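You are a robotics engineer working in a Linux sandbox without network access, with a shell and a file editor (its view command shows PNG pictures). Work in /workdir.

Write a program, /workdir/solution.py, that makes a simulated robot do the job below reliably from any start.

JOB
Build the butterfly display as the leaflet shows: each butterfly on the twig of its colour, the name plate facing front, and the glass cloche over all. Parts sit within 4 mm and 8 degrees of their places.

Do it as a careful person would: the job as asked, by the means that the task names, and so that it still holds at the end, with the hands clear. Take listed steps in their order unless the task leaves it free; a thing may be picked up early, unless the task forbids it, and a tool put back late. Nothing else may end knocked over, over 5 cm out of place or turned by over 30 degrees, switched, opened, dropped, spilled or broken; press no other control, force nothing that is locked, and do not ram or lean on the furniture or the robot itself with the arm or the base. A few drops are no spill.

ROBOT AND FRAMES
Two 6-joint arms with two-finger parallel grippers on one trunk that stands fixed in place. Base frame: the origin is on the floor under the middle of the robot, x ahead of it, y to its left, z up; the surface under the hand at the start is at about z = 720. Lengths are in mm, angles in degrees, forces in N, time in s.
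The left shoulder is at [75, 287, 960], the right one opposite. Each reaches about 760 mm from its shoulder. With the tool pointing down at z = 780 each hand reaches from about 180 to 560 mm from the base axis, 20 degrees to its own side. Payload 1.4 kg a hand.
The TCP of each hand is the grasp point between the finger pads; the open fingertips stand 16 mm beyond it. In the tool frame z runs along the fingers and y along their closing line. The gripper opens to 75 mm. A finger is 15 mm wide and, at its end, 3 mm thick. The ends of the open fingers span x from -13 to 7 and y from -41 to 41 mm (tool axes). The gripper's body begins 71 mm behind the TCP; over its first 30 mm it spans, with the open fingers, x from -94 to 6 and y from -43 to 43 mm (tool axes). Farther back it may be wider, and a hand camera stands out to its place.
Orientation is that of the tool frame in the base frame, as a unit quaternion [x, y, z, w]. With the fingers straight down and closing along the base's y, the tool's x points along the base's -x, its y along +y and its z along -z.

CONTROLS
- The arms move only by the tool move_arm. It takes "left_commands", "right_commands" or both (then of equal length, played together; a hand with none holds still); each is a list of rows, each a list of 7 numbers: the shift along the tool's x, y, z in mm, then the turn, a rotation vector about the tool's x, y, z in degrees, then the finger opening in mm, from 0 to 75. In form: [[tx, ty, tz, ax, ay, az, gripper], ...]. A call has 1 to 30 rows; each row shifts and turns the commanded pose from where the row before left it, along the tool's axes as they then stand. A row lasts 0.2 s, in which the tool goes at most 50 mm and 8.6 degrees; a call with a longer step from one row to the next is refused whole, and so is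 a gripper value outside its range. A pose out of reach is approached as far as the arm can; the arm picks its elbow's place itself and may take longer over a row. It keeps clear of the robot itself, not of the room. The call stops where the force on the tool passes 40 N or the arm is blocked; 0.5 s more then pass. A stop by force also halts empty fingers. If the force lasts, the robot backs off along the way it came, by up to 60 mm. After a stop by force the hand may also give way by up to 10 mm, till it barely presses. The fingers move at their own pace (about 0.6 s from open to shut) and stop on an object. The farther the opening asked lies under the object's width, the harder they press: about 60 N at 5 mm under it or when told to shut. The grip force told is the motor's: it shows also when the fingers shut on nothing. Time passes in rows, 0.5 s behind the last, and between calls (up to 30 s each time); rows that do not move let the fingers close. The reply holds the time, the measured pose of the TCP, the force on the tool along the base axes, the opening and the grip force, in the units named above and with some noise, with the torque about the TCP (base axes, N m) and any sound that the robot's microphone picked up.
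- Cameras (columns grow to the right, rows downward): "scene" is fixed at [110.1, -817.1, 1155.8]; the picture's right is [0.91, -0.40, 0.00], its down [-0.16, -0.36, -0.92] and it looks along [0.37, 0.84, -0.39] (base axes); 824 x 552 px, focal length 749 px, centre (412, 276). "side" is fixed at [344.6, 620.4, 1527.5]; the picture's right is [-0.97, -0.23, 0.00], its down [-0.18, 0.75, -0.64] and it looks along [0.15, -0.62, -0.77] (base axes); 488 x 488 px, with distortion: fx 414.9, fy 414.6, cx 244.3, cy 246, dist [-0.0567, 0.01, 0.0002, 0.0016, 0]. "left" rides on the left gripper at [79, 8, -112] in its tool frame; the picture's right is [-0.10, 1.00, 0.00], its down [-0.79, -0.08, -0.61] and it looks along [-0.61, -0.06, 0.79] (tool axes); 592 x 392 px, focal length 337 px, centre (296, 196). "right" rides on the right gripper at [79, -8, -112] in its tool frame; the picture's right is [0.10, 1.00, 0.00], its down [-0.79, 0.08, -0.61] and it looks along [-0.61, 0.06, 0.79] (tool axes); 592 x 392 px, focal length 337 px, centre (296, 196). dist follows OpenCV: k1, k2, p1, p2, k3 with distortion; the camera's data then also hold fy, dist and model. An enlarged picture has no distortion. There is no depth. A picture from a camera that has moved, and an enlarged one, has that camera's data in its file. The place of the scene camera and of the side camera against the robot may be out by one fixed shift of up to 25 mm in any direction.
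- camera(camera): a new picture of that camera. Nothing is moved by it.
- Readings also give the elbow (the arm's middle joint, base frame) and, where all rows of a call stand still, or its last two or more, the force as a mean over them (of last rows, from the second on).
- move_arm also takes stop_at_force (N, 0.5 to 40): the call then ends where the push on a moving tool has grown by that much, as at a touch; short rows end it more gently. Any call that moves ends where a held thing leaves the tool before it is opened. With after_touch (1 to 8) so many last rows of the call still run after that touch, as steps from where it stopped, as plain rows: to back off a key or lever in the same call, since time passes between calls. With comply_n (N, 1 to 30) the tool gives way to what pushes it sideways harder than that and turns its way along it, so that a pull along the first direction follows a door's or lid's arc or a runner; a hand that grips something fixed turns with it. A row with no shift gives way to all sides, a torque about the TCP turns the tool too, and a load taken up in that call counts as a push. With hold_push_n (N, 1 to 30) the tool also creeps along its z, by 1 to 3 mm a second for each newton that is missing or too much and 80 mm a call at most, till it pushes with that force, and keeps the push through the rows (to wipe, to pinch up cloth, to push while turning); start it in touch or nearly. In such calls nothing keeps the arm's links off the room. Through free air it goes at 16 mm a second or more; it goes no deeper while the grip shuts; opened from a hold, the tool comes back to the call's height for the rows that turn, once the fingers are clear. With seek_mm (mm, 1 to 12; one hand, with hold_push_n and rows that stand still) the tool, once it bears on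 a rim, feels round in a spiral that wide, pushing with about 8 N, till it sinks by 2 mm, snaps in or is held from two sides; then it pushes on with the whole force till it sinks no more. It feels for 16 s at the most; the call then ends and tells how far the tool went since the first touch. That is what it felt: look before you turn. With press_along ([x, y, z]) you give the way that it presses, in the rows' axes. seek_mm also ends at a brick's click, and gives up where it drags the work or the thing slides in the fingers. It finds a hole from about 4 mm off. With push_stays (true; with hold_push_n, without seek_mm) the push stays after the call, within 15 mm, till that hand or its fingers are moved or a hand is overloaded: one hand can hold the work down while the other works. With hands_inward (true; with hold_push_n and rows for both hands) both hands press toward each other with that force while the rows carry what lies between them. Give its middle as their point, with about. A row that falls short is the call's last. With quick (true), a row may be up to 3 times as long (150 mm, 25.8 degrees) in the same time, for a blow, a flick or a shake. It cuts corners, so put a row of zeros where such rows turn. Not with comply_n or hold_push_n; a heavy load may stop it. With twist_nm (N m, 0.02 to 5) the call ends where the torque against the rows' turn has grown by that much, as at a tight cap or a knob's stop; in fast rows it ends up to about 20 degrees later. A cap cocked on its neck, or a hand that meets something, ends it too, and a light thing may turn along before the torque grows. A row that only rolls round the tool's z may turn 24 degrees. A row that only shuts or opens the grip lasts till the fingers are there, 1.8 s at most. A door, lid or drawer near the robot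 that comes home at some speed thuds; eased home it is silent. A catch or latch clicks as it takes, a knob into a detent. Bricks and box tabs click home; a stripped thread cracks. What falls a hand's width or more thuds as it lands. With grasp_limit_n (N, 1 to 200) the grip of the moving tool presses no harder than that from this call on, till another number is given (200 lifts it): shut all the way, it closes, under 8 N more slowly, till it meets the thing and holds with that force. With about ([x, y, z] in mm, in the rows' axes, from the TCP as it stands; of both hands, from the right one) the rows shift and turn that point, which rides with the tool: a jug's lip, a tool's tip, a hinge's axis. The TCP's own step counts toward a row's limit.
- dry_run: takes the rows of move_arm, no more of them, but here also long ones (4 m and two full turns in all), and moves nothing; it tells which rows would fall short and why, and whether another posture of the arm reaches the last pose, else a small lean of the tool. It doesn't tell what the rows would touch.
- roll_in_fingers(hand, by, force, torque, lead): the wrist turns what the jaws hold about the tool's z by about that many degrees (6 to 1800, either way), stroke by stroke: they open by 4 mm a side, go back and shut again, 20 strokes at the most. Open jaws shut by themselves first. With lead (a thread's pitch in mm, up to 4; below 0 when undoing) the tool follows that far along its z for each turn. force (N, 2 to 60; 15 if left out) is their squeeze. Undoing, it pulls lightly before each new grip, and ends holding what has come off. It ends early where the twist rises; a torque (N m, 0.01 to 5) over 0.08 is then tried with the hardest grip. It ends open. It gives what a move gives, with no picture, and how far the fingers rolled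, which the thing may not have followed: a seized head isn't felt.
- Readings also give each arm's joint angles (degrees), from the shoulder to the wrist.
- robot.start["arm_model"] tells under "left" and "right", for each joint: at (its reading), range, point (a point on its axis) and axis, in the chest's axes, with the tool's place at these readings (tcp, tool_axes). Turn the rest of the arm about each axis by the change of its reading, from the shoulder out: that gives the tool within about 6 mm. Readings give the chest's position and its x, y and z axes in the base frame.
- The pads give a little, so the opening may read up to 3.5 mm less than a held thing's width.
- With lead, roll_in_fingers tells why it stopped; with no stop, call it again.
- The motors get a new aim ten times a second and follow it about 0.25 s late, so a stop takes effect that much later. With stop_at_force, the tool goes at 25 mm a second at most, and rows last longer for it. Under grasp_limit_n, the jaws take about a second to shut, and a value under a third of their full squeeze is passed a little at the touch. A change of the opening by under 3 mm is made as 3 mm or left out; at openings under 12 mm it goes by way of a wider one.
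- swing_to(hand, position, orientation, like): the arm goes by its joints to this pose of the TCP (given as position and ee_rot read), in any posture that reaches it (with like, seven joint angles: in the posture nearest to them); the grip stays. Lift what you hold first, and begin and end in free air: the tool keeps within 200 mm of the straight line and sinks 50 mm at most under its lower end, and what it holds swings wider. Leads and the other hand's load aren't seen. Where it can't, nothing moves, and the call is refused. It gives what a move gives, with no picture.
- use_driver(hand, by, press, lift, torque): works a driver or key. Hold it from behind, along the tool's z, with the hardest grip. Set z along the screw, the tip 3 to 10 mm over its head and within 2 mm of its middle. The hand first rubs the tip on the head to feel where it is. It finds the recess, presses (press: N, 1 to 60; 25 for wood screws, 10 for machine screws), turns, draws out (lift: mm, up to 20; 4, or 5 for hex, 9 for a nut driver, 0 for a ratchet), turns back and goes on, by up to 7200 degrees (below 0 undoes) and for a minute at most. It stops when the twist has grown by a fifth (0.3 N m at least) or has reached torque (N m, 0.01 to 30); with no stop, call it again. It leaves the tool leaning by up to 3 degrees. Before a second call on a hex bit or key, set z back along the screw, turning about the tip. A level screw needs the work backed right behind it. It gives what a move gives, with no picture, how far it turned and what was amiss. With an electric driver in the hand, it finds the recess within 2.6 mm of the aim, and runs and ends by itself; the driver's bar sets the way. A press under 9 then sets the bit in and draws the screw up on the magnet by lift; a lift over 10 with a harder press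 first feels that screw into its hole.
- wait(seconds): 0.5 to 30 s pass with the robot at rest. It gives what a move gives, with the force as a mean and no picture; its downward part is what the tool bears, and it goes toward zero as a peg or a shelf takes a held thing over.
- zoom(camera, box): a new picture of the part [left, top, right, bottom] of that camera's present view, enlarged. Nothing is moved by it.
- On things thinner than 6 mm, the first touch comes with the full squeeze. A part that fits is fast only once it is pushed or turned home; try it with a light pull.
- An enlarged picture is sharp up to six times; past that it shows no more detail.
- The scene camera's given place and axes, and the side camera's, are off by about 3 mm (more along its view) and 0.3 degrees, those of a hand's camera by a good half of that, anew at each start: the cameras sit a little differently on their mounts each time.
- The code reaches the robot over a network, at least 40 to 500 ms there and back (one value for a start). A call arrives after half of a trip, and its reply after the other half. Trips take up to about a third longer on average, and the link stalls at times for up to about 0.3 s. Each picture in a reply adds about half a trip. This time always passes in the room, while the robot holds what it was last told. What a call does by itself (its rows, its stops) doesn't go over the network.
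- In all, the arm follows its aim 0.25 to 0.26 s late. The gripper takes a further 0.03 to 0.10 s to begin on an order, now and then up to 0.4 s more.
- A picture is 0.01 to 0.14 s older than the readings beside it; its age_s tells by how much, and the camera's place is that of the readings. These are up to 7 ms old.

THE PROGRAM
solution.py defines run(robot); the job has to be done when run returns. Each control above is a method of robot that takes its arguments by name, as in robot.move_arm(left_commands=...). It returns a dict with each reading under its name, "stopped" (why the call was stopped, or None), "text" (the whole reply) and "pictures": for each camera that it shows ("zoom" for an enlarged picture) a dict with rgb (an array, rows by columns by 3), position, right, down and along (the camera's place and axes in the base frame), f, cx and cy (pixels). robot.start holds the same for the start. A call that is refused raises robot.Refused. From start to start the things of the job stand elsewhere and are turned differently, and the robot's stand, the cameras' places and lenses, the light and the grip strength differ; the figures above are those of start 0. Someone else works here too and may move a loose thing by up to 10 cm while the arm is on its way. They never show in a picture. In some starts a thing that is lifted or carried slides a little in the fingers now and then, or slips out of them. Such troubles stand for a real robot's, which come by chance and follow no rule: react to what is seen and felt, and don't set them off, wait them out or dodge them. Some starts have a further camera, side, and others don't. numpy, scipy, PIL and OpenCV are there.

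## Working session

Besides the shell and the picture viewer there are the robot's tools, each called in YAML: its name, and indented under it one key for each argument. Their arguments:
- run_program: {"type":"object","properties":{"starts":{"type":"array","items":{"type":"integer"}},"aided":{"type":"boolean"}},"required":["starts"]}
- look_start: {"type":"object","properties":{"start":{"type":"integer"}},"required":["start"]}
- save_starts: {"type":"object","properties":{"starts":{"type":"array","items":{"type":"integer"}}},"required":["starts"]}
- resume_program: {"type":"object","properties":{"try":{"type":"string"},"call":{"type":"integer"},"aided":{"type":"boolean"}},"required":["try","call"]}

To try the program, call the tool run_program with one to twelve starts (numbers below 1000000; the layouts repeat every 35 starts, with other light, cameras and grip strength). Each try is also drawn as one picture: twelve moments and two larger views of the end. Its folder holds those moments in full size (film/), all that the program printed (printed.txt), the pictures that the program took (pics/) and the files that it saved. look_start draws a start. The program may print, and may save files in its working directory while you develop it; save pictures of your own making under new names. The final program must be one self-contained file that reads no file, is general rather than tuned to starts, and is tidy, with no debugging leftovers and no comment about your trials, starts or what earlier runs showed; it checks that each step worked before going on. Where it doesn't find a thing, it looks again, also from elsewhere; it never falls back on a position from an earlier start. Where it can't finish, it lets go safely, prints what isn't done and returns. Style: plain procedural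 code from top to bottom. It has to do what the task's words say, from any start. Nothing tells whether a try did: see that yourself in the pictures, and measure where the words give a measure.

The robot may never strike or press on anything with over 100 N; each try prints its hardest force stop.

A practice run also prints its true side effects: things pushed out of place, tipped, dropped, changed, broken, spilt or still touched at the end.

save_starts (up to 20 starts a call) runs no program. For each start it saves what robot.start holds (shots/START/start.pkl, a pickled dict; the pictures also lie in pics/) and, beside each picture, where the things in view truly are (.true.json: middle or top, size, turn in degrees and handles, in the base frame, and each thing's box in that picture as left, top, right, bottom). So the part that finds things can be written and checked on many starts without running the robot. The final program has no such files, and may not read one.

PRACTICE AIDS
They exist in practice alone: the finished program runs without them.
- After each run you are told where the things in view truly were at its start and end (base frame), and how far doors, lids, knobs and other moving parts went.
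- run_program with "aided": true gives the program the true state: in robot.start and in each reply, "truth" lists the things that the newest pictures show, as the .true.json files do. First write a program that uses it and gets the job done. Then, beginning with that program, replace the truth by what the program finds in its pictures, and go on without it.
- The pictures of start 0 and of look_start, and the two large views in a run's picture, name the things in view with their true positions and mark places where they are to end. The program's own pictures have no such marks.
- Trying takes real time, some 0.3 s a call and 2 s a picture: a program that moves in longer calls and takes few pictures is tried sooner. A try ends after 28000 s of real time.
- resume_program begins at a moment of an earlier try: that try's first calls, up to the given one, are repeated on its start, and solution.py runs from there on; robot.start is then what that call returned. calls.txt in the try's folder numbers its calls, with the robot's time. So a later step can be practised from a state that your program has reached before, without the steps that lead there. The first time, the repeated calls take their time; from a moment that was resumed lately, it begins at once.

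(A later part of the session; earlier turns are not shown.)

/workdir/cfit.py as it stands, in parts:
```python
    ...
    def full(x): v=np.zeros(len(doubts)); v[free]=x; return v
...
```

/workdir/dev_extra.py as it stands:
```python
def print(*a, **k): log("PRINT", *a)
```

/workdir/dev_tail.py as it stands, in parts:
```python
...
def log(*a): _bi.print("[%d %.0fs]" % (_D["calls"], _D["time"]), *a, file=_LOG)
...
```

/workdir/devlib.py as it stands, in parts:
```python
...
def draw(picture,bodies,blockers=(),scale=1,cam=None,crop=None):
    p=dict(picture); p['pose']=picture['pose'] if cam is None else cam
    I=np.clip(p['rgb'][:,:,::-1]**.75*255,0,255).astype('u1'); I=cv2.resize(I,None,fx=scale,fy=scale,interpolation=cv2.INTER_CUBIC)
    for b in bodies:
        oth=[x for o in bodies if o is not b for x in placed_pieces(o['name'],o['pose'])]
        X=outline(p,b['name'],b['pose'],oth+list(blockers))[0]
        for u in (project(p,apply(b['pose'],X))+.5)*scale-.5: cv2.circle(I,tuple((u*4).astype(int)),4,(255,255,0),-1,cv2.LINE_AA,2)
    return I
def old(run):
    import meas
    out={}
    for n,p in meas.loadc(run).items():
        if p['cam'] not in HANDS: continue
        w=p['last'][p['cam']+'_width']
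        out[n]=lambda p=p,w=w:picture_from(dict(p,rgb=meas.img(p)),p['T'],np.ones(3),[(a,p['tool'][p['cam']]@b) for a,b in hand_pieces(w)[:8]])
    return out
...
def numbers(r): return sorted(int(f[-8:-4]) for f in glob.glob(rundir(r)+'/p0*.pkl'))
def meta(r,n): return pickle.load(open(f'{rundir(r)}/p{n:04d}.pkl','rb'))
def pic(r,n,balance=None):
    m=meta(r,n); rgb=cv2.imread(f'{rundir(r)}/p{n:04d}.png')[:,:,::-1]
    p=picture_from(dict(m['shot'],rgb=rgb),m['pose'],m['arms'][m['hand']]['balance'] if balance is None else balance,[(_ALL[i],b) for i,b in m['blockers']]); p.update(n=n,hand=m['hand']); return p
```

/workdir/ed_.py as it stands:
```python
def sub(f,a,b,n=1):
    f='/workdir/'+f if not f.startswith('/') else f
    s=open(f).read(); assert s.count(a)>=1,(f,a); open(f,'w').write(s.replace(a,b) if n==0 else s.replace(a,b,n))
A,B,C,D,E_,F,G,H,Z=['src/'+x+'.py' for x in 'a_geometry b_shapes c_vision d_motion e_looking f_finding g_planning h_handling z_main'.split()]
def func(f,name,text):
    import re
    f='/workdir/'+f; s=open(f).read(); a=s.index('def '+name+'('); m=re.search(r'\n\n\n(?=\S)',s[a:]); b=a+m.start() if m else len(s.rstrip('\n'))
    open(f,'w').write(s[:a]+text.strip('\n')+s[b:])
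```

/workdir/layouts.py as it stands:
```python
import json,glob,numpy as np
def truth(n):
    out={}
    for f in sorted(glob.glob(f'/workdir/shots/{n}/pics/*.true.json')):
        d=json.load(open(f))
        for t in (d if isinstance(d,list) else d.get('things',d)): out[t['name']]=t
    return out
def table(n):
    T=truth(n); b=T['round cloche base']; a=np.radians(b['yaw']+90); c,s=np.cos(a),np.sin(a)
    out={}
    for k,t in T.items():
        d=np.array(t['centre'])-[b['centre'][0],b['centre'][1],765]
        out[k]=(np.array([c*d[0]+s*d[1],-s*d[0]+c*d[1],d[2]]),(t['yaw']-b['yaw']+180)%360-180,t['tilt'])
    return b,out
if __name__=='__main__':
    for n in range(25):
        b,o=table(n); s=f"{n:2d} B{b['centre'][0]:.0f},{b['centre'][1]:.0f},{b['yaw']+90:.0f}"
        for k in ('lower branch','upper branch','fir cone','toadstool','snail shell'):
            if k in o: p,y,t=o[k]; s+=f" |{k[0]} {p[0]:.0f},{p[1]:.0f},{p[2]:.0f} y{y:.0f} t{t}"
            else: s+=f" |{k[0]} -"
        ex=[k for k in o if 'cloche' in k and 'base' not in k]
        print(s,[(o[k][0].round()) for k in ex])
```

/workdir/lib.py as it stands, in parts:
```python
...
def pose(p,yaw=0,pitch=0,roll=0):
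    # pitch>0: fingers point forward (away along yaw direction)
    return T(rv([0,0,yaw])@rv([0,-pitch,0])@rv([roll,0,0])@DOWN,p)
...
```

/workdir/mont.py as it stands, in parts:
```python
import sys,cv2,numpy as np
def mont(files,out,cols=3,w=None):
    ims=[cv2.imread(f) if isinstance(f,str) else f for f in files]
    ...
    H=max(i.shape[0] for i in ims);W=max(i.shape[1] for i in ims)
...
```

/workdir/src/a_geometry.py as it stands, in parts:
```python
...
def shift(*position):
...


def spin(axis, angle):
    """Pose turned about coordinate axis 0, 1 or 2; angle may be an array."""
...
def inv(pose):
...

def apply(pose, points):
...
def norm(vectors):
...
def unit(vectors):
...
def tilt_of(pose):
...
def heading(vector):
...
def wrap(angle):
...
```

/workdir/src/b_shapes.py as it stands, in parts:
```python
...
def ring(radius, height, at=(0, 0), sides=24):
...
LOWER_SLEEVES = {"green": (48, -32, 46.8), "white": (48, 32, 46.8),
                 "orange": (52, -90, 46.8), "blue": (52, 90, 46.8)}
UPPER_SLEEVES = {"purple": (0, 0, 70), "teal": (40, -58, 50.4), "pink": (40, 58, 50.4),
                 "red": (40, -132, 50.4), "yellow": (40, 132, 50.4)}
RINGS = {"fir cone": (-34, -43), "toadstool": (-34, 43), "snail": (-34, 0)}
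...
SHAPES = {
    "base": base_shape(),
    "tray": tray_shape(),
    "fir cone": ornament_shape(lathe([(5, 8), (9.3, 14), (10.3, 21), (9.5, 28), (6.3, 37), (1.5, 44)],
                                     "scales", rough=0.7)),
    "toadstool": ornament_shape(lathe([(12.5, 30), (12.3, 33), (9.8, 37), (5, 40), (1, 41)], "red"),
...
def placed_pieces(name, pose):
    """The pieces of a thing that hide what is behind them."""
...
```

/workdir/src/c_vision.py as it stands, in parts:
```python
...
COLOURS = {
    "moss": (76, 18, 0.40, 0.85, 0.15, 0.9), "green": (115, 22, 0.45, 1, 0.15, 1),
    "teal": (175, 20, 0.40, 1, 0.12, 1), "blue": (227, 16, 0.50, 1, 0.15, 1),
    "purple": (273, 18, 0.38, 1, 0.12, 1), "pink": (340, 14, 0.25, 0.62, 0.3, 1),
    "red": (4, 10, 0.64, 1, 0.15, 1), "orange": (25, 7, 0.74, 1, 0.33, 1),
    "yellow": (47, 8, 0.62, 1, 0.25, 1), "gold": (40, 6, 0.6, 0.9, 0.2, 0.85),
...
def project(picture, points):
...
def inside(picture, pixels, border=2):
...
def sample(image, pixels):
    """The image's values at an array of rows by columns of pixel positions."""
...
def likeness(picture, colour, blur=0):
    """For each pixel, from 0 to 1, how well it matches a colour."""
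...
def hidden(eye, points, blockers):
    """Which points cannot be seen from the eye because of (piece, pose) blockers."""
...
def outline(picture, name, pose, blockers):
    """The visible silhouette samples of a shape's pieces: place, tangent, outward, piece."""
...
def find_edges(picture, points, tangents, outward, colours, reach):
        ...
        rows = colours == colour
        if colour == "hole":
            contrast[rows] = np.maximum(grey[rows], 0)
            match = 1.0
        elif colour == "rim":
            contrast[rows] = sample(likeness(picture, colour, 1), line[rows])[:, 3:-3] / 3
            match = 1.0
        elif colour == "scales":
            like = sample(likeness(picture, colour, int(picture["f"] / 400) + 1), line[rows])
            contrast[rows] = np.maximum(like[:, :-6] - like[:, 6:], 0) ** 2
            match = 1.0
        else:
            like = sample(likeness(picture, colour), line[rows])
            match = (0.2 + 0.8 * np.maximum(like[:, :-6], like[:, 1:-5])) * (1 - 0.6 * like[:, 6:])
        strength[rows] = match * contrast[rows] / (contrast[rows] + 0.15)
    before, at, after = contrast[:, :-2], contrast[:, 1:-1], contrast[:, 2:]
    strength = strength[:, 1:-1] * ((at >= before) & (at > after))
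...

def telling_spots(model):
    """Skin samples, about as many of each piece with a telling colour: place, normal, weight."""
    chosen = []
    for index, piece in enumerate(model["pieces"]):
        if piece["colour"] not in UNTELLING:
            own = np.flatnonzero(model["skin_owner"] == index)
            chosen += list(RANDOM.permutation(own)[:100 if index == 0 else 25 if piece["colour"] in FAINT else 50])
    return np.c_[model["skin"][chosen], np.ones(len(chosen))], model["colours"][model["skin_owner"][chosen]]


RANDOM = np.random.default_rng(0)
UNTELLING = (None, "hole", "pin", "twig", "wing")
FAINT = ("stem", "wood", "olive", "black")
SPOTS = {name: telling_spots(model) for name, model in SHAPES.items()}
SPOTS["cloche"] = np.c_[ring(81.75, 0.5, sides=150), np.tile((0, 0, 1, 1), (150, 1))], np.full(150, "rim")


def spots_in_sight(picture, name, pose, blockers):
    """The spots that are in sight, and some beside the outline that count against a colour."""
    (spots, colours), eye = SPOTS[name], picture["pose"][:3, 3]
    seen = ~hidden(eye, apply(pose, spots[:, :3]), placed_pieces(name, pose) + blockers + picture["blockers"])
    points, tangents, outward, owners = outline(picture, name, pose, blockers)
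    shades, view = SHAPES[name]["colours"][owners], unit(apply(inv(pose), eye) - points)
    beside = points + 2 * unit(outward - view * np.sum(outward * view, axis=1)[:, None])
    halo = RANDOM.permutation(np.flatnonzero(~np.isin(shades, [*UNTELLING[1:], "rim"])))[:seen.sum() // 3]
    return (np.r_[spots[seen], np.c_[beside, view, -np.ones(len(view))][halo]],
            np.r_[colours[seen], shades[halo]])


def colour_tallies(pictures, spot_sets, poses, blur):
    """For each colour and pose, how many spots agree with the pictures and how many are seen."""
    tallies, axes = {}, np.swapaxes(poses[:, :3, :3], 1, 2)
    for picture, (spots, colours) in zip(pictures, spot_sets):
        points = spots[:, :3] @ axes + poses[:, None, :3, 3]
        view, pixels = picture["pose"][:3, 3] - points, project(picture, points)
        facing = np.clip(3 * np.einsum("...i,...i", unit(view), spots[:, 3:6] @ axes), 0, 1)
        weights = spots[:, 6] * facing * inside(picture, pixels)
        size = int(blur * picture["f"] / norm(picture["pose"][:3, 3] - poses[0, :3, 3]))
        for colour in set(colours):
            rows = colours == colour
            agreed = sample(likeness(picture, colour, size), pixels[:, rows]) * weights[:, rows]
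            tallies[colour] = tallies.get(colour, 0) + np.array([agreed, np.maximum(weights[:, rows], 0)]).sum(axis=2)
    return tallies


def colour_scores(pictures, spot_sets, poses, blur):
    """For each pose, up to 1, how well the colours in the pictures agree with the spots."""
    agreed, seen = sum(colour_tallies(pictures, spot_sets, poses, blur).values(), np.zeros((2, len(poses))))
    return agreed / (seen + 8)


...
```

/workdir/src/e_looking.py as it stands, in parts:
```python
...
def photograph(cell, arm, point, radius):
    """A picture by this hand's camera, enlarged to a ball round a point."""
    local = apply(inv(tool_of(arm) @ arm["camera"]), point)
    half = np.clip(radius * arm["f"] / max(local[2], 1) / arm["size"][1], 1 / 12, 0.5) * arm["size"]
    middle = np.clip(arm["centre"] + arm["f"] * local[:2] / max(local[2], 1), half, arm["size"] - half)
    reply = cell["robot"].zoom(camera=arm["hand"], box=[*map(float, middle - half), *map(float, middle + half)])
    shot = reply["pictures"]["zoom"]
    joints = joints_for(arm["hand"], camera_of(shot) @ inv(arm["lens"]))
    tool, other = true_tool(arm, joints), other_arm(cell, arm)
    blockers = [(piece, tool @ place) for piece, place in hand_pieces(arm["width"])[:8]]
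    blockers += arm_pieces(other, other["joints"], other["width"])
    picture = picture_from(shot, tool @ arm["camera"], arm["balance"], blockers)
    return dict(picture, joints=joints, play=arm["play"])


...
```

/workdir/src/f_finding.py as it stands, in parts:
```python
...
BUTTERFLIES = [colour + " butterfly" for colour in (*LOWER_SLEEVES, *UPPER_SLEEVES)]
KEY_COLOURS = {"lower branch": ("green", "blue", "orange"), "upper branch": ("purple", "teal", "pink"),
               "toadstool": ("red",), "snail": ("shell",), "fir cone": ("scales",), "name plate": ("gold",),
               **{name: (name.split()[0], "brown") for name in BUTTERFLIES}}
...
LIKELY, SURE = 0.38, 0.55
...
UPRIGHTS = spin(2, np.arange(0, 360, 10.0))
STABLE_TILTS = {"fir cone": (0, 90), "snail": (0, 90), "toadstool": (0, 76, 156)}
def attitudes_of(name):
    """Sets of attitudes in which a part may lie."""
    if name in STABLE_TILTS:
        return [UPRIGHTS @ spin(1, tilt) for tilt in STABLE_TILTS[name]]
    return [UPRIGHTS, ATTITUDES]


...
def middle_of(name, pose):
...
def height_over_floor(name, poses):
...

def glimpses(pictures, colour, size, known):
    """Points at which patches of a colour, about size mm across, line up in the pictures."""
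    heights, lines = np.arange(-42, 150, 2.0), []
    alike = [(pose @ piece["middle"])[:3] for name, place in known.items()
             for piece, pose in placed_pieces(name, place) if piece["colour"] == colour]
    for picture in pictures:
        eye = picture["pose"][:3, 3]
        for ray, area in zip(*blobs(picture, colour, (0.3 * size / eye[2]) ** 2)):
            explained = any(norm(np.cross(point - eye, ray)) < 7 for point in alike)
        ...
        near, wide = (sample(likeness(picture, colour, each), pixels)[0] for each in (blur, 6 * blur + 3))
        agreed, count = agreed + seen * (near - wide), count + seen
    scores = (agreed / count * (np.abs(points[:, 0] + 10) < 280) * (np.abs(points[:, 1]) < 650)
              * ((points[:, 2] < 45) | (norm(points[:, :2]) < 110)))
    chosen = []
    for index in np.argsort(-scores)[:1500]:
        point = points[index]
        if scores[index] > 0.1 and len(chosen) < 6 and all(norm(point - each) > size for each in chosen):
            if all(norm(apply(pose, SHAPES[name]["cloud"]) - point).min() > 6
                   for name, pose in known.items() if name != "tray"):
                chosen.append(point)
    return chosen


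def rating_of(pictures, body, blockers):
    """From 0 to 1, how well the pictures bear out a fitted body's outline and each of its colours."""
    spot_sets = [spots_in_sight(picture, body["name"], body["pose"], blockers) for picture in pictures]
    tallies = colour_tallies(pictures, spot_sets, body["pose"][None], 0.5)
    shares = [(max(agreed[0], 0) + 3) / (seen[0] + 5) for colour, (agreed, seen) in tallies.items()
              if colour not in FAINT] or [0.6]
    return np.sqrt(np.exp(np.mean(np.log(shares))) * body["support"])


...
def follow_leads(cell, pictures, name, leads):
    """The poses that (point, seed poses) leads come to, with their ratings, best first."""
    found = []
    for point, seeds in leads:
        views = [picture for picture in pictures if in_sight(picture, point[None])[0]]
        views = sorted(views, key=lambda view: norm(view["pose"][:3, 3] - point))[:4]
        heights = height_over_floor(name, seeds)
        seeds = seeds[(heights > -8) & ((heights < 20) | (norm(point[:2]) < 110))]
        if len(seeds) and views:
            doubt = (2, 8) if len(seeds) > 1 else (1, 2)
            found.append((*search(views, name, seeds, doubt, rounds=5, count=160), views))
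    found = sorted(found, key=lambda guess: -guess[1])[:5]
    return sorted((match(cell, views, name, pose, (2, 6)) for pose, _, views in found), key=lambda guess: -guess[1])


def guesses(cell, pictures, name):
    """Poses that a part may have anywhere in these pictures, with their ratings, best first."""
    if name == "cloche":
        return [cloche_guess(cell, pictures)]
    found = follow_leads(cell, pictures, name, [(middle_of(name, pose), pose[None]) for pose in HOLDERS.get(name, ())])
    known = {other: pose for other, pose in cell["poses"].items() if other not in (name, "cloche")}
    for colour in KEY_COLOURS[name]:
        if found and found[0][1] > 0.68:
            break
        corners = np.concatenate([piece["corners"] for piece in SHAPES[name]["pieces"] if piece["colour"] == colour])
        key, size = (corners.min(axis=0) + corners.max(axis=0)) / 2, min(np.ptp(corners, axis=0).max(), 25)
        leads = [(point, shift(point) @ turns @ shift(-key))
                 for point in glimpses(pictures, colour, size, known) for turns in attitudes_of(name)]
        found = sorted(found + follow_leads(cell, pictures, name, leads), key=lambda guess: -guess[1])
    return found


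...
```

View /workdir/v/a.png

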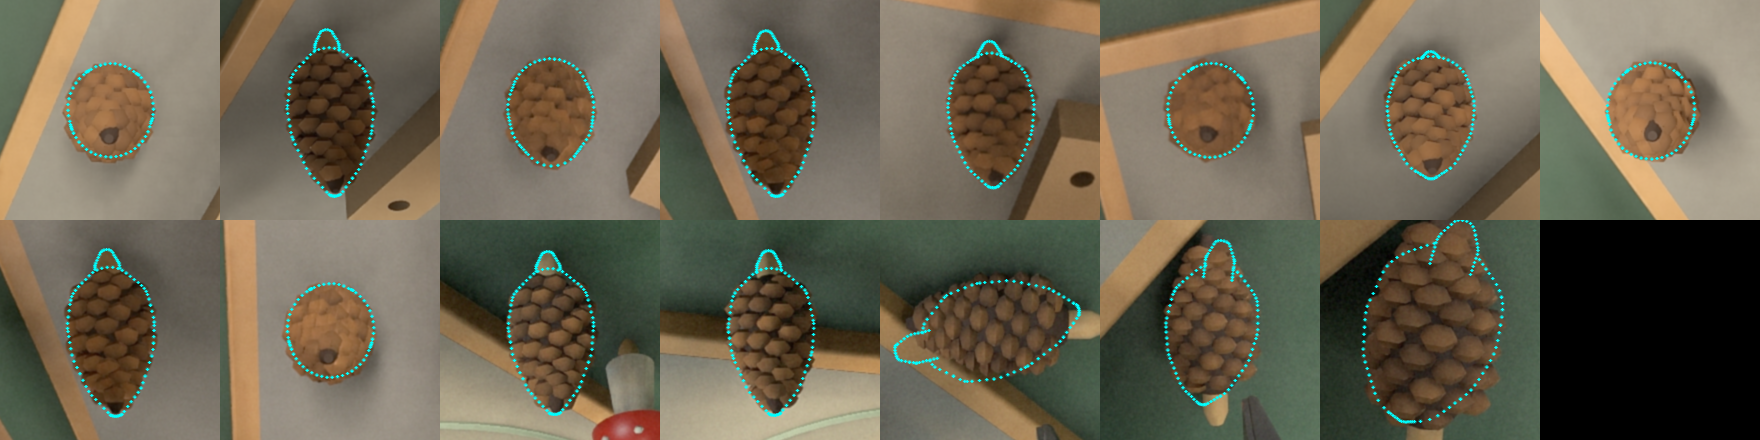

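```bash
cd /workdir && python3 - <<'E'
from ed_ import *
sub(B,'[(5, 8), (9.3, 14), (10.3, 21), (9.5, 28), (6.3, 37), (1.5, 44)]','[(5, 8), (9.7, 13.5), (10.9, 21), (10.2, 28), (6.5, 37.5), (2.3, 43)]')
sub(F,'''        return [UPRIGHTS @ spin(1, tilt) for tilt in STABLE_TILTS[name]]
''','''        return [turns @ spin(1, tilt) for tilt in STABLE_TILTS[name]
                for turns in np.split(UPRIGHTS, 3 if tilt == 90 else 1)]
''')
E
cat > t.py <<'E'
from devlib import *
import layouts
S=[((16,0),(78,80)),((16,7),(80,82)),((17,9),(82,84)),((17,0),(77,79)),((17,7),(78,80)),((17,18),(77,79)),((17,18),(97,99)),((17,18),(148,150)),((17,15),(79,81)),((17,15),(101,103))]
ims=[]
for r,ns in S:
    P=[pic(r,n) for n in ns]; t=time.time()
    G=guesses(dict(poses=dict(base=np.eye(4),tray=np.eye(4))),P,'fir cone')
    print(r,'%.1fs'%(time.time()-t),' | '.join('%.2f t%.0f h%.0f z%.0f'%(g[1],tilt_of(g[0]),heading(g[0][:,2]),height_over_floor('fir cone',g[0])) for g in G))
    b=dict(name='fir cone',pose=G[0][0])
    for p in P:
        I=draw(p,[b]); u=project(p,middle_of('fir cone',b['pose'])).astype(int); I=cv2.copyMakeBorder(I,110,110,110,110,0)[u[1]:u[1]+220,u[0]:u[0]+220]; ims.append(cv2.resize(I,(160,160),interpolation=cv2.INTER_AREA))
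while len(ims)%10: ims.append(ims[0]*0)
cv2.imwrite('v/a.png',np.vstack([np.hstack(ims[i:i+10]) for i in range(0,len(ims),10)]))
E
python3 t.py
```

```text
(16, 0) 0.4s 0.92 t1 h-94 z-0 | 0.63 t33 h112 z3 | 0.61 t74 h-61 z18 | 0.56 t45 h122 z5 | 0.23 t12 h69 z5
(16, 7) 0.5s 0.89 t0 h-37 z-0 | 0.71 t92 h-73 z-1 | 0.57 t53 h109 z6 | 0.51 t109 h109 z-4 | 0.49 t98 h-107 z1
(17, 9) 0.5s 0.50 t107 h-116 z1 | 0.46 t89 h111 z1 | 0.42 t100 h89 z-5 | 0.33 t29 h-110 z2 | 0.31 t20 h-47 z-6
(17, 0) 0.5s 0.93 t1 h-85 z1 | 0.75 t13 h93 z8 | 0.59 t107 h-50 z10 | 0.51 t55 h118 z6 | 0.47 t53 h119 z5
(17, 7) 0.4s 0.88 t0 h109 z2 | 0.63 t95 h-88 z-0 | 0.51 t45 h78 z6 | 0.45 t99 h72 z0 | 0.43 t102 h-96 z-0
(17, 18) 0.5s 0.67 t79 h112 z10 | 0.67 t80 h113 z9 | 0.61 t20 h110 z2 | 0.60 t106 h-43 z9 | 0.35 t99 h30 z-3
(17, 18) 0.4s 0.85 t90 h-132 z-1 | 0.84 t90 h-132 z-1 | 0.57 t85 h56 z-1 | 0.50 t11 h-164 z-2
(17, 18) 0.6s 0.89 t90 h-101 z-2 | 0.72 t108 h68 z-2 | 0.65 t64 h-117 z-2 | 0.64 t104 h84 z4 | 0.43 t80 h139 z1
(17, 15) 0.5s 0.88 t90 h15 z-1 | 0.71 t79 h-171 z-1 | 0.51 t81 h-163 z7 | 0.48 t130 h2 z-5 | 0.30 t31 h178 z8
(17, 15) 0.5s 0.82 t113 h-0 z-1 | 0.80 t114 h-0 z-1 | 0.62 t70 h176 z-1 | 0.61 t76 h151 z1 | 0.58 t70 h121 z1
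```

View /workdir/v/a.png

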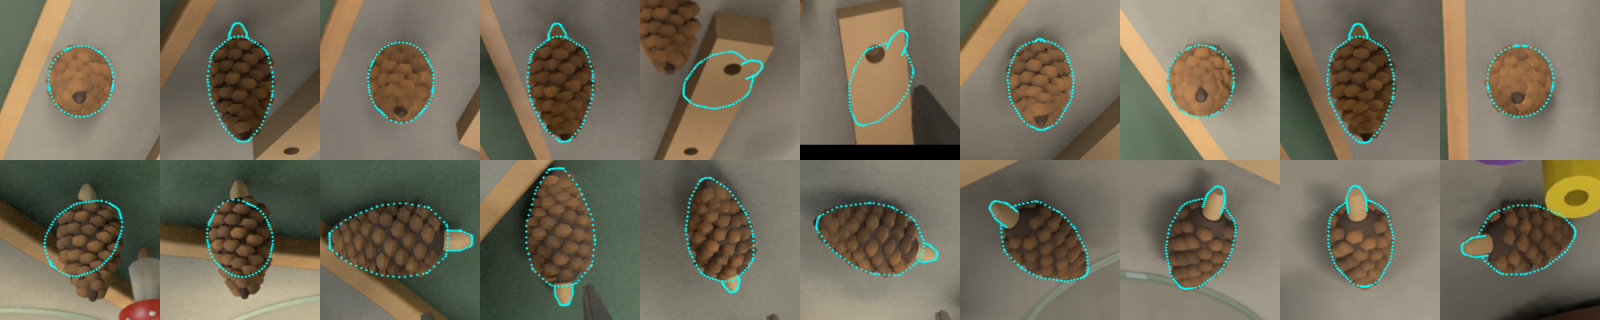

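```bash
cd /workdir && cat > t.py <<'E'
from devlib import *
S=[((16,0),(78,80,94)),((16,7),(80,82,numbers((16,7))[-1])),((17,9),(82,84,107)),((17,18),(77,119,120))]
def sv(r): 
    return [n for n in numbers(r) if meta(r,n)['radius']==150][2:5]
S+=[((17,9),sv((17,9))),((17,7),sv((17,7)))]
ims=[]
for r,ns in S:
    row=[]
    for n in ns:
        p=pic(r,n); I=draw(p,[]); l=likeness(p,"scales")
        size=int(p["f"]/p["pose"][2,3]*2)*2+3
        shade=np.uint8(np.clip(p["log"][...,0]*70+230,0,255))
        m=cv2.blur(cv2.absdiff(shade,cv2.medianBlur(shade,size)).clip(0,6).astype(np.float32),(size,size))
        row.append(cv2.resize(I,(270,180),interpolation=cv2.INTER_AREA)); row.append(cv2.applyColorMap(cv2.resize((np.clip(l*m/4,0,1)*255).astype('u1'),(270,180),interpolation=cv2.INTER_AREA),cv2.COLORMAP_JET))
    ims.append(np.hstack(row))
cv2.imwrite('v/a.png',np.vstack(ims))
E
python3 t.py
```

```text
(no output)
```

View /workdir/v/a.png

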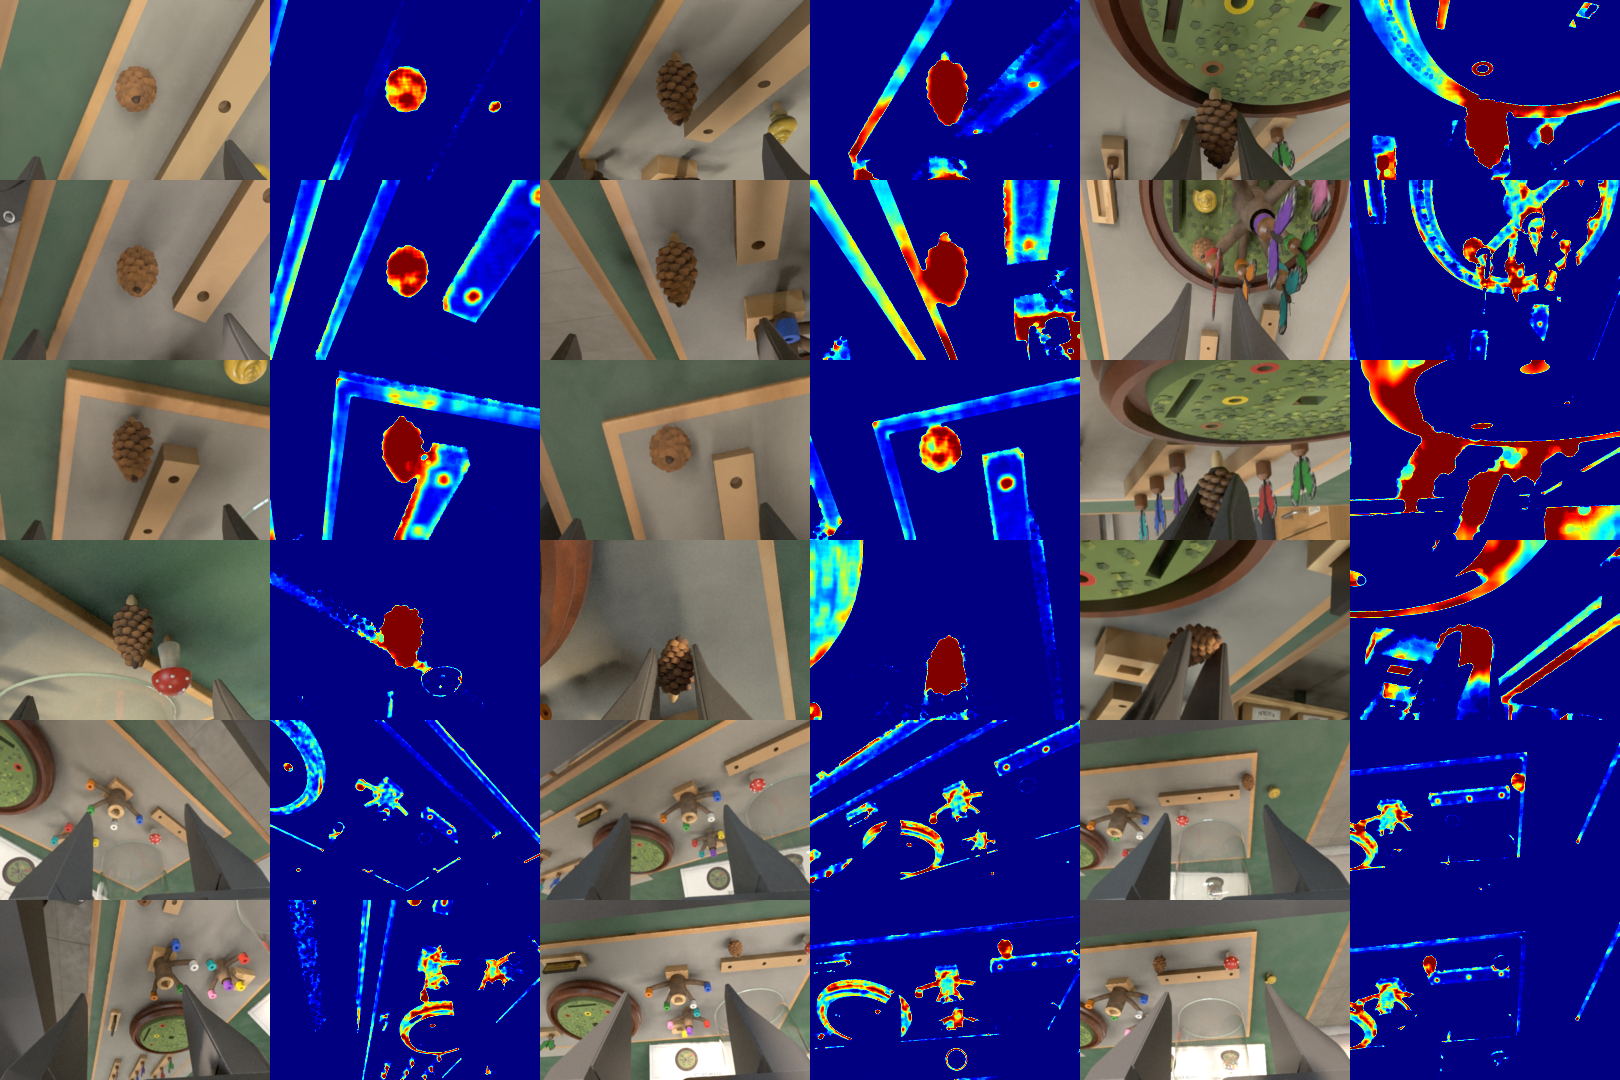

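```bash
cd /workdir && python3 - <<'E'
from ed_ import *
func(C,'picture_from','''
def picture_from(shot, pose, point, balance, blockers):
    """A picture with its camera's pose, its pixels per mm at a point and what blocks its view."""
    rgb = cv2.GaussianBlur(shot["rgb"].astype(np.float32), (0, 0), 0.8) * np.float32(balance / 255)
    return dict(rgb=rgb, log=np.log(rgb + 0.04), pose=pose, f=shot["f"], blockers=blockers, maps={},
                centre=np.array([shot["cx"], shot["cy"]]) - 0.5, scale=shot["f"] / norm(point - pose[:3, 3]))
''')
func(C,'likeness','''
def brush(picture, size):
    """A round kernel about size mm across."""
    return cv2.getStructuringElement(cv2.MORPH_ELLIPSE, (int(size * picture["scale"] / 2) * 2 + 3,) * 2)


def rim_lines(picture):
    """Thin lines that are greener than what lies beside them, as the edge of the glass is."""
    green = cv2.GaussianBlur(picture["log"][..., 1] - picture["log"][..., 0], (0, 0), 0.8)
    return np.tanh(np.maximum(cv2.morphologyEx(green, cv2.MORPH_TOPHAT, brush(picture, 7)) - 0.025, 0) / 0.08)


def mottled(picture, image):
    """The broad and mottled patches of an image, with their gaps filled."""
    shade, size = np.uint8(np.clip(picture["log"][..., 0] * 70 + 230, 0, 255)), len(brush(picture, 4))
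    mottle = cv2.blur(np.float32(cv2.absdiff(shade, cv2.medianBlur(shade, size)).clip(0, 6)), (size, size))
    image = cv2.morphologyEx(image, cv2.MORPH_CLOSE, brush(picture, 0.6)) * np.clip(mottle - 1.3, 0, 1)
    return cv2.morphologyEx(image, cv2.MORPH_OPEN, brush(picture, 3))


def likeness(picture, colour, blur=0):
    """For each pixel, from 0 to 1, how well it matches a colour."""
    maps = picture["maps"]
    if (colour, blur) in maps:
        image = maps.pop((colour, blur))
    elif blur:
        image = cv2.blur(likeness(picture, colour), (2 * blur + 1, 2 * blur + 1))
    elif colour == "rim":
        image = rim_lines(picture)
    else:
        hue, saturation, value = cv2.split(cv2.cvtColor(picture["rgb"], cv2.COLOR_RGB2HSV))
        middle, width, pale, deep, dark, bright = COLOURS[colour]
        misses = [(np.abs(wrap(hue - middle)) - width) / (0.5 * width), (pale - saturation) / 0.08,
                  (saturation - deep) / 0.08, (dark - value) / 0.07, (np.minimum(value, 1) - bright) / 0.12]
        image = np.clip(1 - np.max(misses, axis=0), 0, 1)
        if colour == "scales":
            image = mottled(picture, image)
    if len(maps) > (5 if picture["scale"] < 1.6 else 20):
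        del maps[next(iter(maps))]
    maps[colour, blur] = image
    return image
''')
sub(C,'if len(maps) > (5 if picture["scale"] < 1.6 else 20):','if len(maps) > 8:')
sub(C,'likeness(picture, colour, int(picture["f"] / 400) + 1)','likeness(picture, colour, int(picture["scale"] / 2) + 1)')
sub(E_,'picture_from(shot, tool @ arm["camera"], arm["balance"], blockers)','picture_from(shot, tool @ arm["camera"], point, arm["balance"], blockers)')
sub('devlib.py',"m['pose'],m['arms']","m['pose'],m['point'],m['arms']")
sub(F,'''        heights = height_over_floor(name, seeds)
''','''        if name in STABLE_TILTS and views and norm(point[:2]) > 110:
            way = unit(sum(unit(view["pose"][:3, 3] - point) for view in views))
            seeds = np.r_[seeds, shift(np.outer(-height_over_floor(name, seeds), way / way[2])) @ seeds]
        heights = height_over_floor(name, seeds)
''')
E
cat > t.py <<'E'
from devlib import *
import layouts
S=[((16,0),(78,80)),((16,7),(80,82)),((17,9),(82,84)),((17,0),(77,79)),((17,7),(78,80)),((17,18),(77,79)),((17,18),(97,99)),((17,18),(148,150)),((17,15),(79,81)),((17,15),(101,103))]
for r,ns in S:
    P=[pic(r,n) for n in ns]; t=time.time()
    G=guesses(dict(poses=dict(base=np.eye(4),tray=np.eye(4))),P,'fir cone')
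    print(r,'%.1fs'%(time.time()-t),' | '.join('%.2f t%.0f h%.0f z%.0f'%(g[1],tilt_of(g[0]),heading(g[0][:,2]),height_over_floor('fir cone',g[0])) for g in G))
E
python3 t.py
cat > ev.py <<'E'
from devlib import *
import layouts
NM={'snail':'snail shell','name plate':'butterfly name plate'}
def err(s,name,pose):
    t=layouts.table(s)[1].get(NM.get(name,name))
    if t is None: return '?'
    d=middle_of(name,pose)-t[0]; bad=norm(d)>8 or abs(tilt_of(pose)-t[2])>15
    return f"BAD d{d.round()} tilt {tilt_of(pose):.0f}/{t[2]}" if bad else ''
if __name__=='__main__':
  for r in [(16,0),(16,7),(16,9),(17,0),(17,7),(17,9),(17,15),(17,18)] if len(sys.argv)<2 else [(int(sys.argv[1]),int(x)) for x in sys.argv[2:]]:
    cell=dict(poses=dict(base=np.eye(4),tray=np.eye(4)))
    P=[pic(r,n) for n in [n for n in numbers(r) if n<100 and meta(r,n)['radius']==150][:14]]; t=time.time(); s=''
    for name in sorted(KEY_COLOURS, key=lambda name: name in RINGS):
        G=guesses(cell,P,name)
        s+=' %s %.2f%s'%(name[:3],G[0][1] if G else 0,err(r[1]%35,name,G[0][0]) if G else '')
        if G and G[0][1]>LIKELY: cell['poses'][name]=G[0][0]
    print(r,'%.0fs'%(time.time()-t),s)
E
python3 ev.py
```

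```text
(16, 0) 0.6s 0.94 t0 h-156 z-0 | 0.94 t0 h-103 z-0 | 0.91 t10 h-7 z-8 | 0.62 t103 h104 z-1 | 0.41 t55 h119 z-10
(16, 7) 0.8s 0.94 t1 h-72 z-2 | 0.94 t0 h16 z-1 | 0.94 t0 h-9 z-1 | 0.69 t63 h122 z-5 | 0.67 t64 h121 z-5
(17, 9) 0.8s 0.91 t5 h-73 z2 | 0.91 t1 h-94 z4 | 0.90 t1 h-82 z5 | 0.67 t9 h-74 z-4 | 0.53 t41 h100 z1
(17, 0) 1.0s 0.94 t2 h-121 z0 | 0.93 t3 h36 z1 | 0.93 t2 h-127 z0 | 0.52 t116 h-47 z6 | 0.44 t60 h17 z-3
(17, 7) 0.8s 0.93 t1 h75 z0 | 0.92 t1 h71 z1 | 0.92 t1 h-105 z-1 | 0.91 t2 h-98 z-1 | 0.90 t7 h-121 z-6
(17, 18) 0.8s 0.68 t74 h93 z-10 | 0.66 t100 h149 z-3 | 0.65 t22 h110 z2 | 0.65 t88 h146 z-2 | 0.65 t93 h115 z-1
(17, 18) 0.7s 0.82 t90 h-132 z-2 | 0.74 t14 h45 z-1 | 0.61 t68 h90 z-11 | 0.60 t65 h101 z-14 | 0.54 t86 h175 z-6
(17, 18) 0.9s 0.87 t90 h-101 z-3 | 0.86 t90 h-101 z-2 | 0.73 t108 h67 z-2 | 0.71 t108 h68 z-1 | 0.64 t71 h-118 z-2
(17, 15) 0.8s 0.87 t90 h15 z-1 | 0.71 t78 h-162 z-1 | 0.71 t80 h-158 z-6 | 0.71 t77 h-173 z-4 | 0.69 t85 h-169 z-0
(17, 15) 0.8s 0.81 t113 h-0 z-1 | 0.80 t113 h-0 z-1 | 0.62 t70 h176 z-2 | 0.59 t69 h124 z-5 | 0.59 t68 h110 z-5
(16, 0) 42s  low 0.80 upp 0.87 nam 0.87 gre 0.74 whi 0.84 ora 0.70 blu 0.73 pur 0.79 tea 0.77 pin 0.87 red 0.72 yel 0.77 toa 0.87 sna 0.84 fir 0.88
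(16, 7) 36s  low 0.70 upp 0.72 nam 0.82 gre 0.75 whi 0.81 ora 0.70 blu 0.74 pur 0.76 tea 0.74 pin 0.83 red 0.70 yel 0.79 toa 0.80 sna 0.79BAD d[4. 2. 1.] tilt 16/0 fir 0.90
(16, 9) 38s  low 0.78 upp 0.87 nam 0.79 gre 0.74 whi 0.82 ora 0.69 blu 0.71 pur 0.77 tea 0.78 pin 0.86 red 0.70 yel 0.73 toa 0.66 sna 0.80BAD d[2. 2. 3.] tilt 15/0 fir 0.85
(17, 0) 37s  low 0.80 upp 0.87 nam 0.87 gre 0.72 whi 0.85 ora 0.69 blu 0.73 pur 0.78 tea 0.76 pin 0.87 red 0.70 yel 0.75 toa 0.88 sna 0.68BAD d[ -77. -320.    1.] tilt 28/0 fir 0.91
(17, 7) 33s  low 0.70 upp 0.74 nam 0.81 gre 0.76 whi 0.82 ora 0.69 blu 0.75 pur 0.79 tea 0.75 pin 0.85 red 0.72 yel 0.74 toa 0.55BAD d[ 200. -623.    4.] tilt 14/0 sna 0.82BAD d[5. 1. 1.] tilt 15/0 fir 0.89
(17, 9) 34s  low 0.78 upp 0.87 nam 0.77 gre 0.75 whi 0.82 ora 0.70 blu 0.70 pur 0.77 tea 0.76 pin 0.88 red 0.72 yel 0.72 toa 0.69 sna 0.85 fir 0.79
(17, 15) 45s  low 0.75 upp 0.84 nam 0.85 gre 0.69 whi 0.84 ora 0.67BAD d[-149.   59.   -1.] tilt 2/0 blu 0.69 pur 0.77 tea 0.72 pin 0.86 red 0.63 yel 0.69 toa 0.58BAD d[-1.  3. -2.] tilt 21/0 sna 0.85 fir 0.89
(17, 18) 63s  low 0.86 upp 0.86 nam 0.72 gre 0.49 whi 0.81 ora 0.42BAD d[-86. 757. -21.] tilt 147/0 blu 0.60BAD d[-138.  536.   -1.] tilt 158/0 pur 0.65 tea 0.57 pin 0.76 red 0.44 yel 0.59 toa 0.83 sna 0.69BAD d[ -67. -364.    1.] tilt 23/0 fir 0.73
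```

```bash
cd /workdir && python3 - <<'E'
from ed_ import *
s=open(C).read()
a=s.index('def telling_spots'); b=s.index('def colour_scores')
s=s[:a]+'''RANDOM = np.random.default_rng(0)
UNTELLING = (None, "hole", "pin", "twig", "wing")
FAINT = ("stem", "wood", "olive", "black")


def telling_spots(name):
    """Skin samples, about as many of each piece with a telling colour: place, normal, weight.

    An ornament also has spots round its body, which count against that colour.
    """
    model, chosen = SHAPES[name], []
    for index, piece in enumerate(model["pieces"]):
        if piece["colour"] not in UNTELLING:
            own = RANDOM.permutation(np.flatnonzero(model["skin_owner"] == index))
            chosen += list(own[:100 if index == 0 else 25 if piece["colour"] in FAINT else 50])
    spots, colours = np.c_[model["skin"][chosen], np.ones(len(chosen))], model["colours"][model["skin_owner"][chosen]]
    halo = spots[:100 * (name in RINGS)] * (1, 1, 1, 1, 1, 1, -1)
    halo[:, :3] += 2.5 * halo[:, 3:6]
    return np.r_[spots, halo], np.r_[colours, colours[:len(halo)]]


SPOTS = {name: telling_spots(name) for name in SHAPES}
SPOTS["cloche"] = np.c_[ring(81.75, 0.5, sides=150), np.tile((0, 0, 1, 1), (150, 1))], np.full(150, "rim")


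def spots_in_sight(picture, name, pose, blockers):
    """The spots that are in sight, and some beside the outline that count against a colour."""
    (spots, colours), eye = SPOTS[name], picture["pose"][:3, 3]
    seen = ~hidden(eye, apply(pose, spots[:, :3]), placed_pieces(name, pose) + blockers + picture["blockers"])
    seen &= spots[:, 6] > 0
    points, _, outward, owners = outline(picture, name, pose, blockers)
    shades, view = SHAPES[name]["colours"][owners], unit(apply(inv(pose), eye) - points)
    outward = unit(outward - view * np.sum(outward * view, axis=1)[:, None])
    halo = RANDOM.permutation(np.flatnonzero(~np.isin(shades, [*UNTELLING[1:], "rim"])))[:seen.sum() // 3]
    return (np.r_[spots[seen], np.c_[points + 2 * outward, outward, -np.ones(len(view))][halo]],
            np.r_[colours[seen], shades[halo]])


def colour_tallies(pictures, spot_sets, poses, blur):
    """For each colour and pose, how many spots agree with the pictures and how many are seen."""
    tallies, axes = {}, np.swapaxes(poses[:, :3, :3], 1, 2)
    for picture, (spots, colours) in zip(pictures, spot_sets):
        points = spots[:, :3] @ axes + poses[:, None, :3, 3]
        view, pixels = picture["pose"][:3, 3] - points, project(picture, points)
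        facing = np.einsum("...i,...i", unit(view), spots[:, 3:6] @ axes)
        facing = np.where(spots[:, 6] > 0, 3 * facing, 2 - 5 * np.abs(facing))
        weights = spots[:, 6] * np.clip(facing, 0, 1) * inside(picture, pixels)
        size = int(blur * picture["f"] / norm(picture["pose"][:3, 3] - poses[0, :3, 3]))
        for colour in set(colours):
            rows = colours == colour
            agreed = sample(likeness(picture, colour, size), pixels[:, rows]) * weights[:, rows]
            counts = np.array([agreed, np.maximum(weights[:, rows], 0)]).sum(axis=2)
            tallies[colour] = tallies.get(colour, 0) + counts
    return tallies


'''+s[b:]
open(C,'w').write(s)
func(F,'rating_of','''
def wing_colour(pictures, name, pose, spot_sets):
    """The colour that most of a butterfly's wing spots show, if any shows clearly."""
    wings = [spots[(colours == name.split()[0]) & (spots[:, 6] > 0)] for spots, colours in spot_sets]
    votes = {colour: colour_scores(pictures, [(spots, np.full(len(spots), colour)) for spots in wings],
                                   pose[None], 0.5)[0] for colour in (*LOWER_SLEEVES, *UPPER_SLEEVES)}
    return max(votes, key=votes.get) if max(votes.values()) > 0.3 else None


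def rating_of(pictures, body, blockers):
    """From 0 to 1, how well the pictures bear out a fitted body's outline and each of its colours."""
    name, pose = body["name"], body["pose"]
    spot_sets = [spots_in_sight(picture, name, pose, blockers) for picture in pictures]
    shares = [(max(agreed[0], 0) + 3) / (seen[0] + 5)
              for colour, (agreed, seen) in colour_tallies(pictures, spot_sets, pose[None], 0.5).items()
              if colour not in FAINT] or [0.6]
    rating = np.sqrt(np.exp(np.mean(np.log(shares))) * body["support"])
    if name in BUTTERFLIES:
        rating *= {name.split()[0]: 1, None: 0.75}.get(wing_colour(pictures, name, pose, spot_sets), 0.4)
    return rating
''')
sub(F,'''        found = sorted(found + follow_leads(cell, pictures, name, leads), key=lambda guess: -guess[1])
    return found
''','''        found += [guess for guess in follow_leads(cell, pictures, name, leads)
                  if is_free(middle_of(name, guess[0]), known)]
        found.sort(key=lambda guess: -guess[1])
    return found
''')
sub(F,'''            if all(norm(apply(pose, SHAPES[name]["cloud"]) - point).min() > 6
                   for name, pose in known.items() if name != "tray"):
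''','''            if is_free(point, known):
''')
sub(F,'''def glimpses(''','''def is_free(point, known):
    """Whether a point lies clear of the known things."""
    return all(norm(apply(pose, SHAPES[name]["cloud"]) - point).min() > 6
               for name, pose in known.items() if name != "tray")


def glimpses(''')
E
python3 t.py; python3 ev.py
```

```text
(16, 0) 0.8s 0.94 t0 h-90 z-0 | 0.93 t0 h-105 z0 | 0.89 t3 h-90 z-1 | 0.60 t56 h-61 z-2 | 0.45 t128 h141 z1
(16, 7) 1.0s 0.94 t0 h-7 z-1 | 0.94 t0 h37 z-0 | 0.92 t0 h1 z-1 | 0.90 t2 h-45 z-2 | 0.72 t62 h119 z0
(17, 9) 1.0s 0.91 t1 h-82 z5 | 0.91 t8 h-65 z2 | 0.90 t1 h-90 z5 | 0.89 t7 h-68 z2 | 0.62 t81 h-74 z15
(17, 0) 1.2s 0.93 t1 h-97 z1 | 0.91 t3 h34 z2 | 0.61 t99 h-46 z7 | 0.60 t96 h-50 z6 | 0.56 t71 h119 z8
(17, 7) 0.9s 0.93 t1 h80 z1 | 0.92 t1 h82 z1 | 0.91 t1 h87 z1 | 0.89 t2 h-43 z-0 | 0.62 t59 h-97 z-1
(17, 18) 1.0s 0.83 t15 h157 z1 | 0.81 t11 h119 z2 | 0.73 t15 h147 z5 | 0.61 t112 h133 z1 | 0.50 t95 h151 z-3
(17, 18) 0.9s 0.82 t90 h-133 z-1 | 0.82 t90 h-132 z-2 | 0.80 t77 h-132 z-3 | 0.78 t88 h-132 z-2 | 0.55 t87 h65 z-1
(17, 18) 0.9s 0.87 t90 h-101 z-2 | 0.86 t90 h-101 z-2 | 0.86 t90 h-101 z-2 | 0.86 t90 h-101 z-2 | 0.84 t84 h-108 z-2
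(17, 15) 1.0s 0.88 t90 h15 z-1 | 0.86 t90 h15 z-1 | 0.70 t85 h-168 z-1 | 0.69 t89 h-164 z-2 | 0.69 t85 h-168 z-4
(17, 15) 0.9s 0.81 t113 h-0 z-1 | 0.80 t113 h-0 z-1 | 0.77 t75 h56 z-4 | 0.76 t75 h57 z-3 | 0.67 t69 h179 z-5
(16, 0) 53s  low 0.80 upp 0.87 nam 0.87 gre 0.74 whi 0.84 ora 0.70 blu 0.72 pur 0.79 tea 0.77 pin 0.87 red 0.72 yel 0.78 toa 0.87 sna 0.82 fir 0.92
(16, 7) 50s  low 0.70 upp 0.72 nam 0.82 gre 0.75 whi 0.80 ora 0.69 blu 0.74 pur 0.76 tea 0.74 pin 0.83 red 0.69 yel 0.79 toa 0.77 sna 0.71BAD d[5. 3. 1.] tilt 25/0 fir 0.91
(16, 9) 53s  low 0.78 upp 0.87 nam 0.77 gre 0.74 whi 0.81 ora 0.68 blu 0.71 pur 0.77 tea 0.78 pin 0.86 red 0.70 yel 0.73 toa 0.68 sna 0.83 fir 0.84
(17, 0) 52s  low 0.80 upp 0.87 nam 0.88 gre 0.73 whi 0.85 ora 0.69 blu 0.73 pur 0.78 tea 0.76 pin 0.87 red 0.70 yel 0.75 toa 0.88 sna 0.68BAD d[-1. -0.  1.] tilt 26/0 fir 0.93
(17, 7) 47s  low 0.70 upp 0.79 nam 0.82 gre 0.75 whi 0.82 ora 0.70 blu 0.75 pur 0.79 tea 0.75 pin 0.85 red 0.73 yel 0.73 toa 0.82 sna 0.83 fir 0.89
(17, 9) 46s  low 0.77 upp 0.87 nam 0.79 gre 0.76 whi 0.82 ora 0.70 blu 0.70 pur 0.76 tea 0.77 pin 0.88 red 0.72 yel 0.73 toa 0.67 sna 0.81BAD d[3. 4. 6.] tilt 18/0 fir 0.84
(17, 15) 63s  low 0.76 upp 0.83 nam 0.87 gre 0.69 whi 0.84 ora 0.54 blu 0.70 pur 0.77 tea 0.71 pin 0.86 red 0.63 yel 0.69 toa 0.83 sna 0.83 fir 0.89
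(17, 18) 92s  low 0.86 upp 0.85 nam 0.72 gre 0.49 whi 0.81 ora 0.42 blu 0.54 pur 0.65 tea 0.57 pin 0.76 red 0.45 yel 0.60 toa 0.81 sna 0.74BAD d[-4.  3. -1.] tilt 17/0 fir 0.72BAD d[-0. -0. -0.] tilt 15/0
```

```bash
cd /workdir && grep -n '"rgb"\]\|likeness(' src/*.py devlib.py dev_tail.py | cut -c1-170
```

```text
src/c_vision.py:25:    rgb = cv2.GaussianBlur(shot["rgb"].astype(np.float32), (0, 0), 0.8) * np.float32(balance / 255)
src/c_vision.py:41:    size = np.array(picture["rgb"].shape[1::-1])
src/c_vision.py:70:def likeness(picture, colour, blur=0):
src/c_vision.py:76:        image = cv2.blur(likeness(picture, colour), (2 * blur + 1, 2 * blur + 1))
src/c_vision.py:80:        hue, saturation, value = cv2.split(cv2.cvtColor(picture["rgb"], cv2.COLOR_RGB2HSV))
src/c_vision.py:149:            contrast[rows] = sample(likeness(picture, colour, 1), line[rows])[:, 3:-3] / 3
src/c_vision.py:152:            like = sample(likeness(picture, colour, int(picture["scale"] / 2) + 1), line[rows])
src/c_vision.py:156:            like = sample(likeness(picture, colour), line[rows])
src/c_vision.py:276:            agreed = sample(likeness(picture, colour, size), pixels[:, rows]) * weights[:, rows]
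src/d_motion.py:23:                size=np.array(shot["rgb"].shape[1::-1]), opening=OPEN, width=start[hand + "_width"],
src/e_looking.py:71:    mask = (likeness(picture, colour, 1) > 0.5).astype(np.uint8)
src/e_looking.py:146:            greens.append(np.median(sample(picture["rgb"], moss[None])[0], axis=0))
src/f_finding.py:75:        near, wide = (sample(likeness(picture, colour, each), pixels)[0] for each in (blur, 6 * blur + 3))
dev_tail.py:27:    cv2.imwrite("p%04d.png" % p["n"], shot["rgb"][:, :, ::-1])
```

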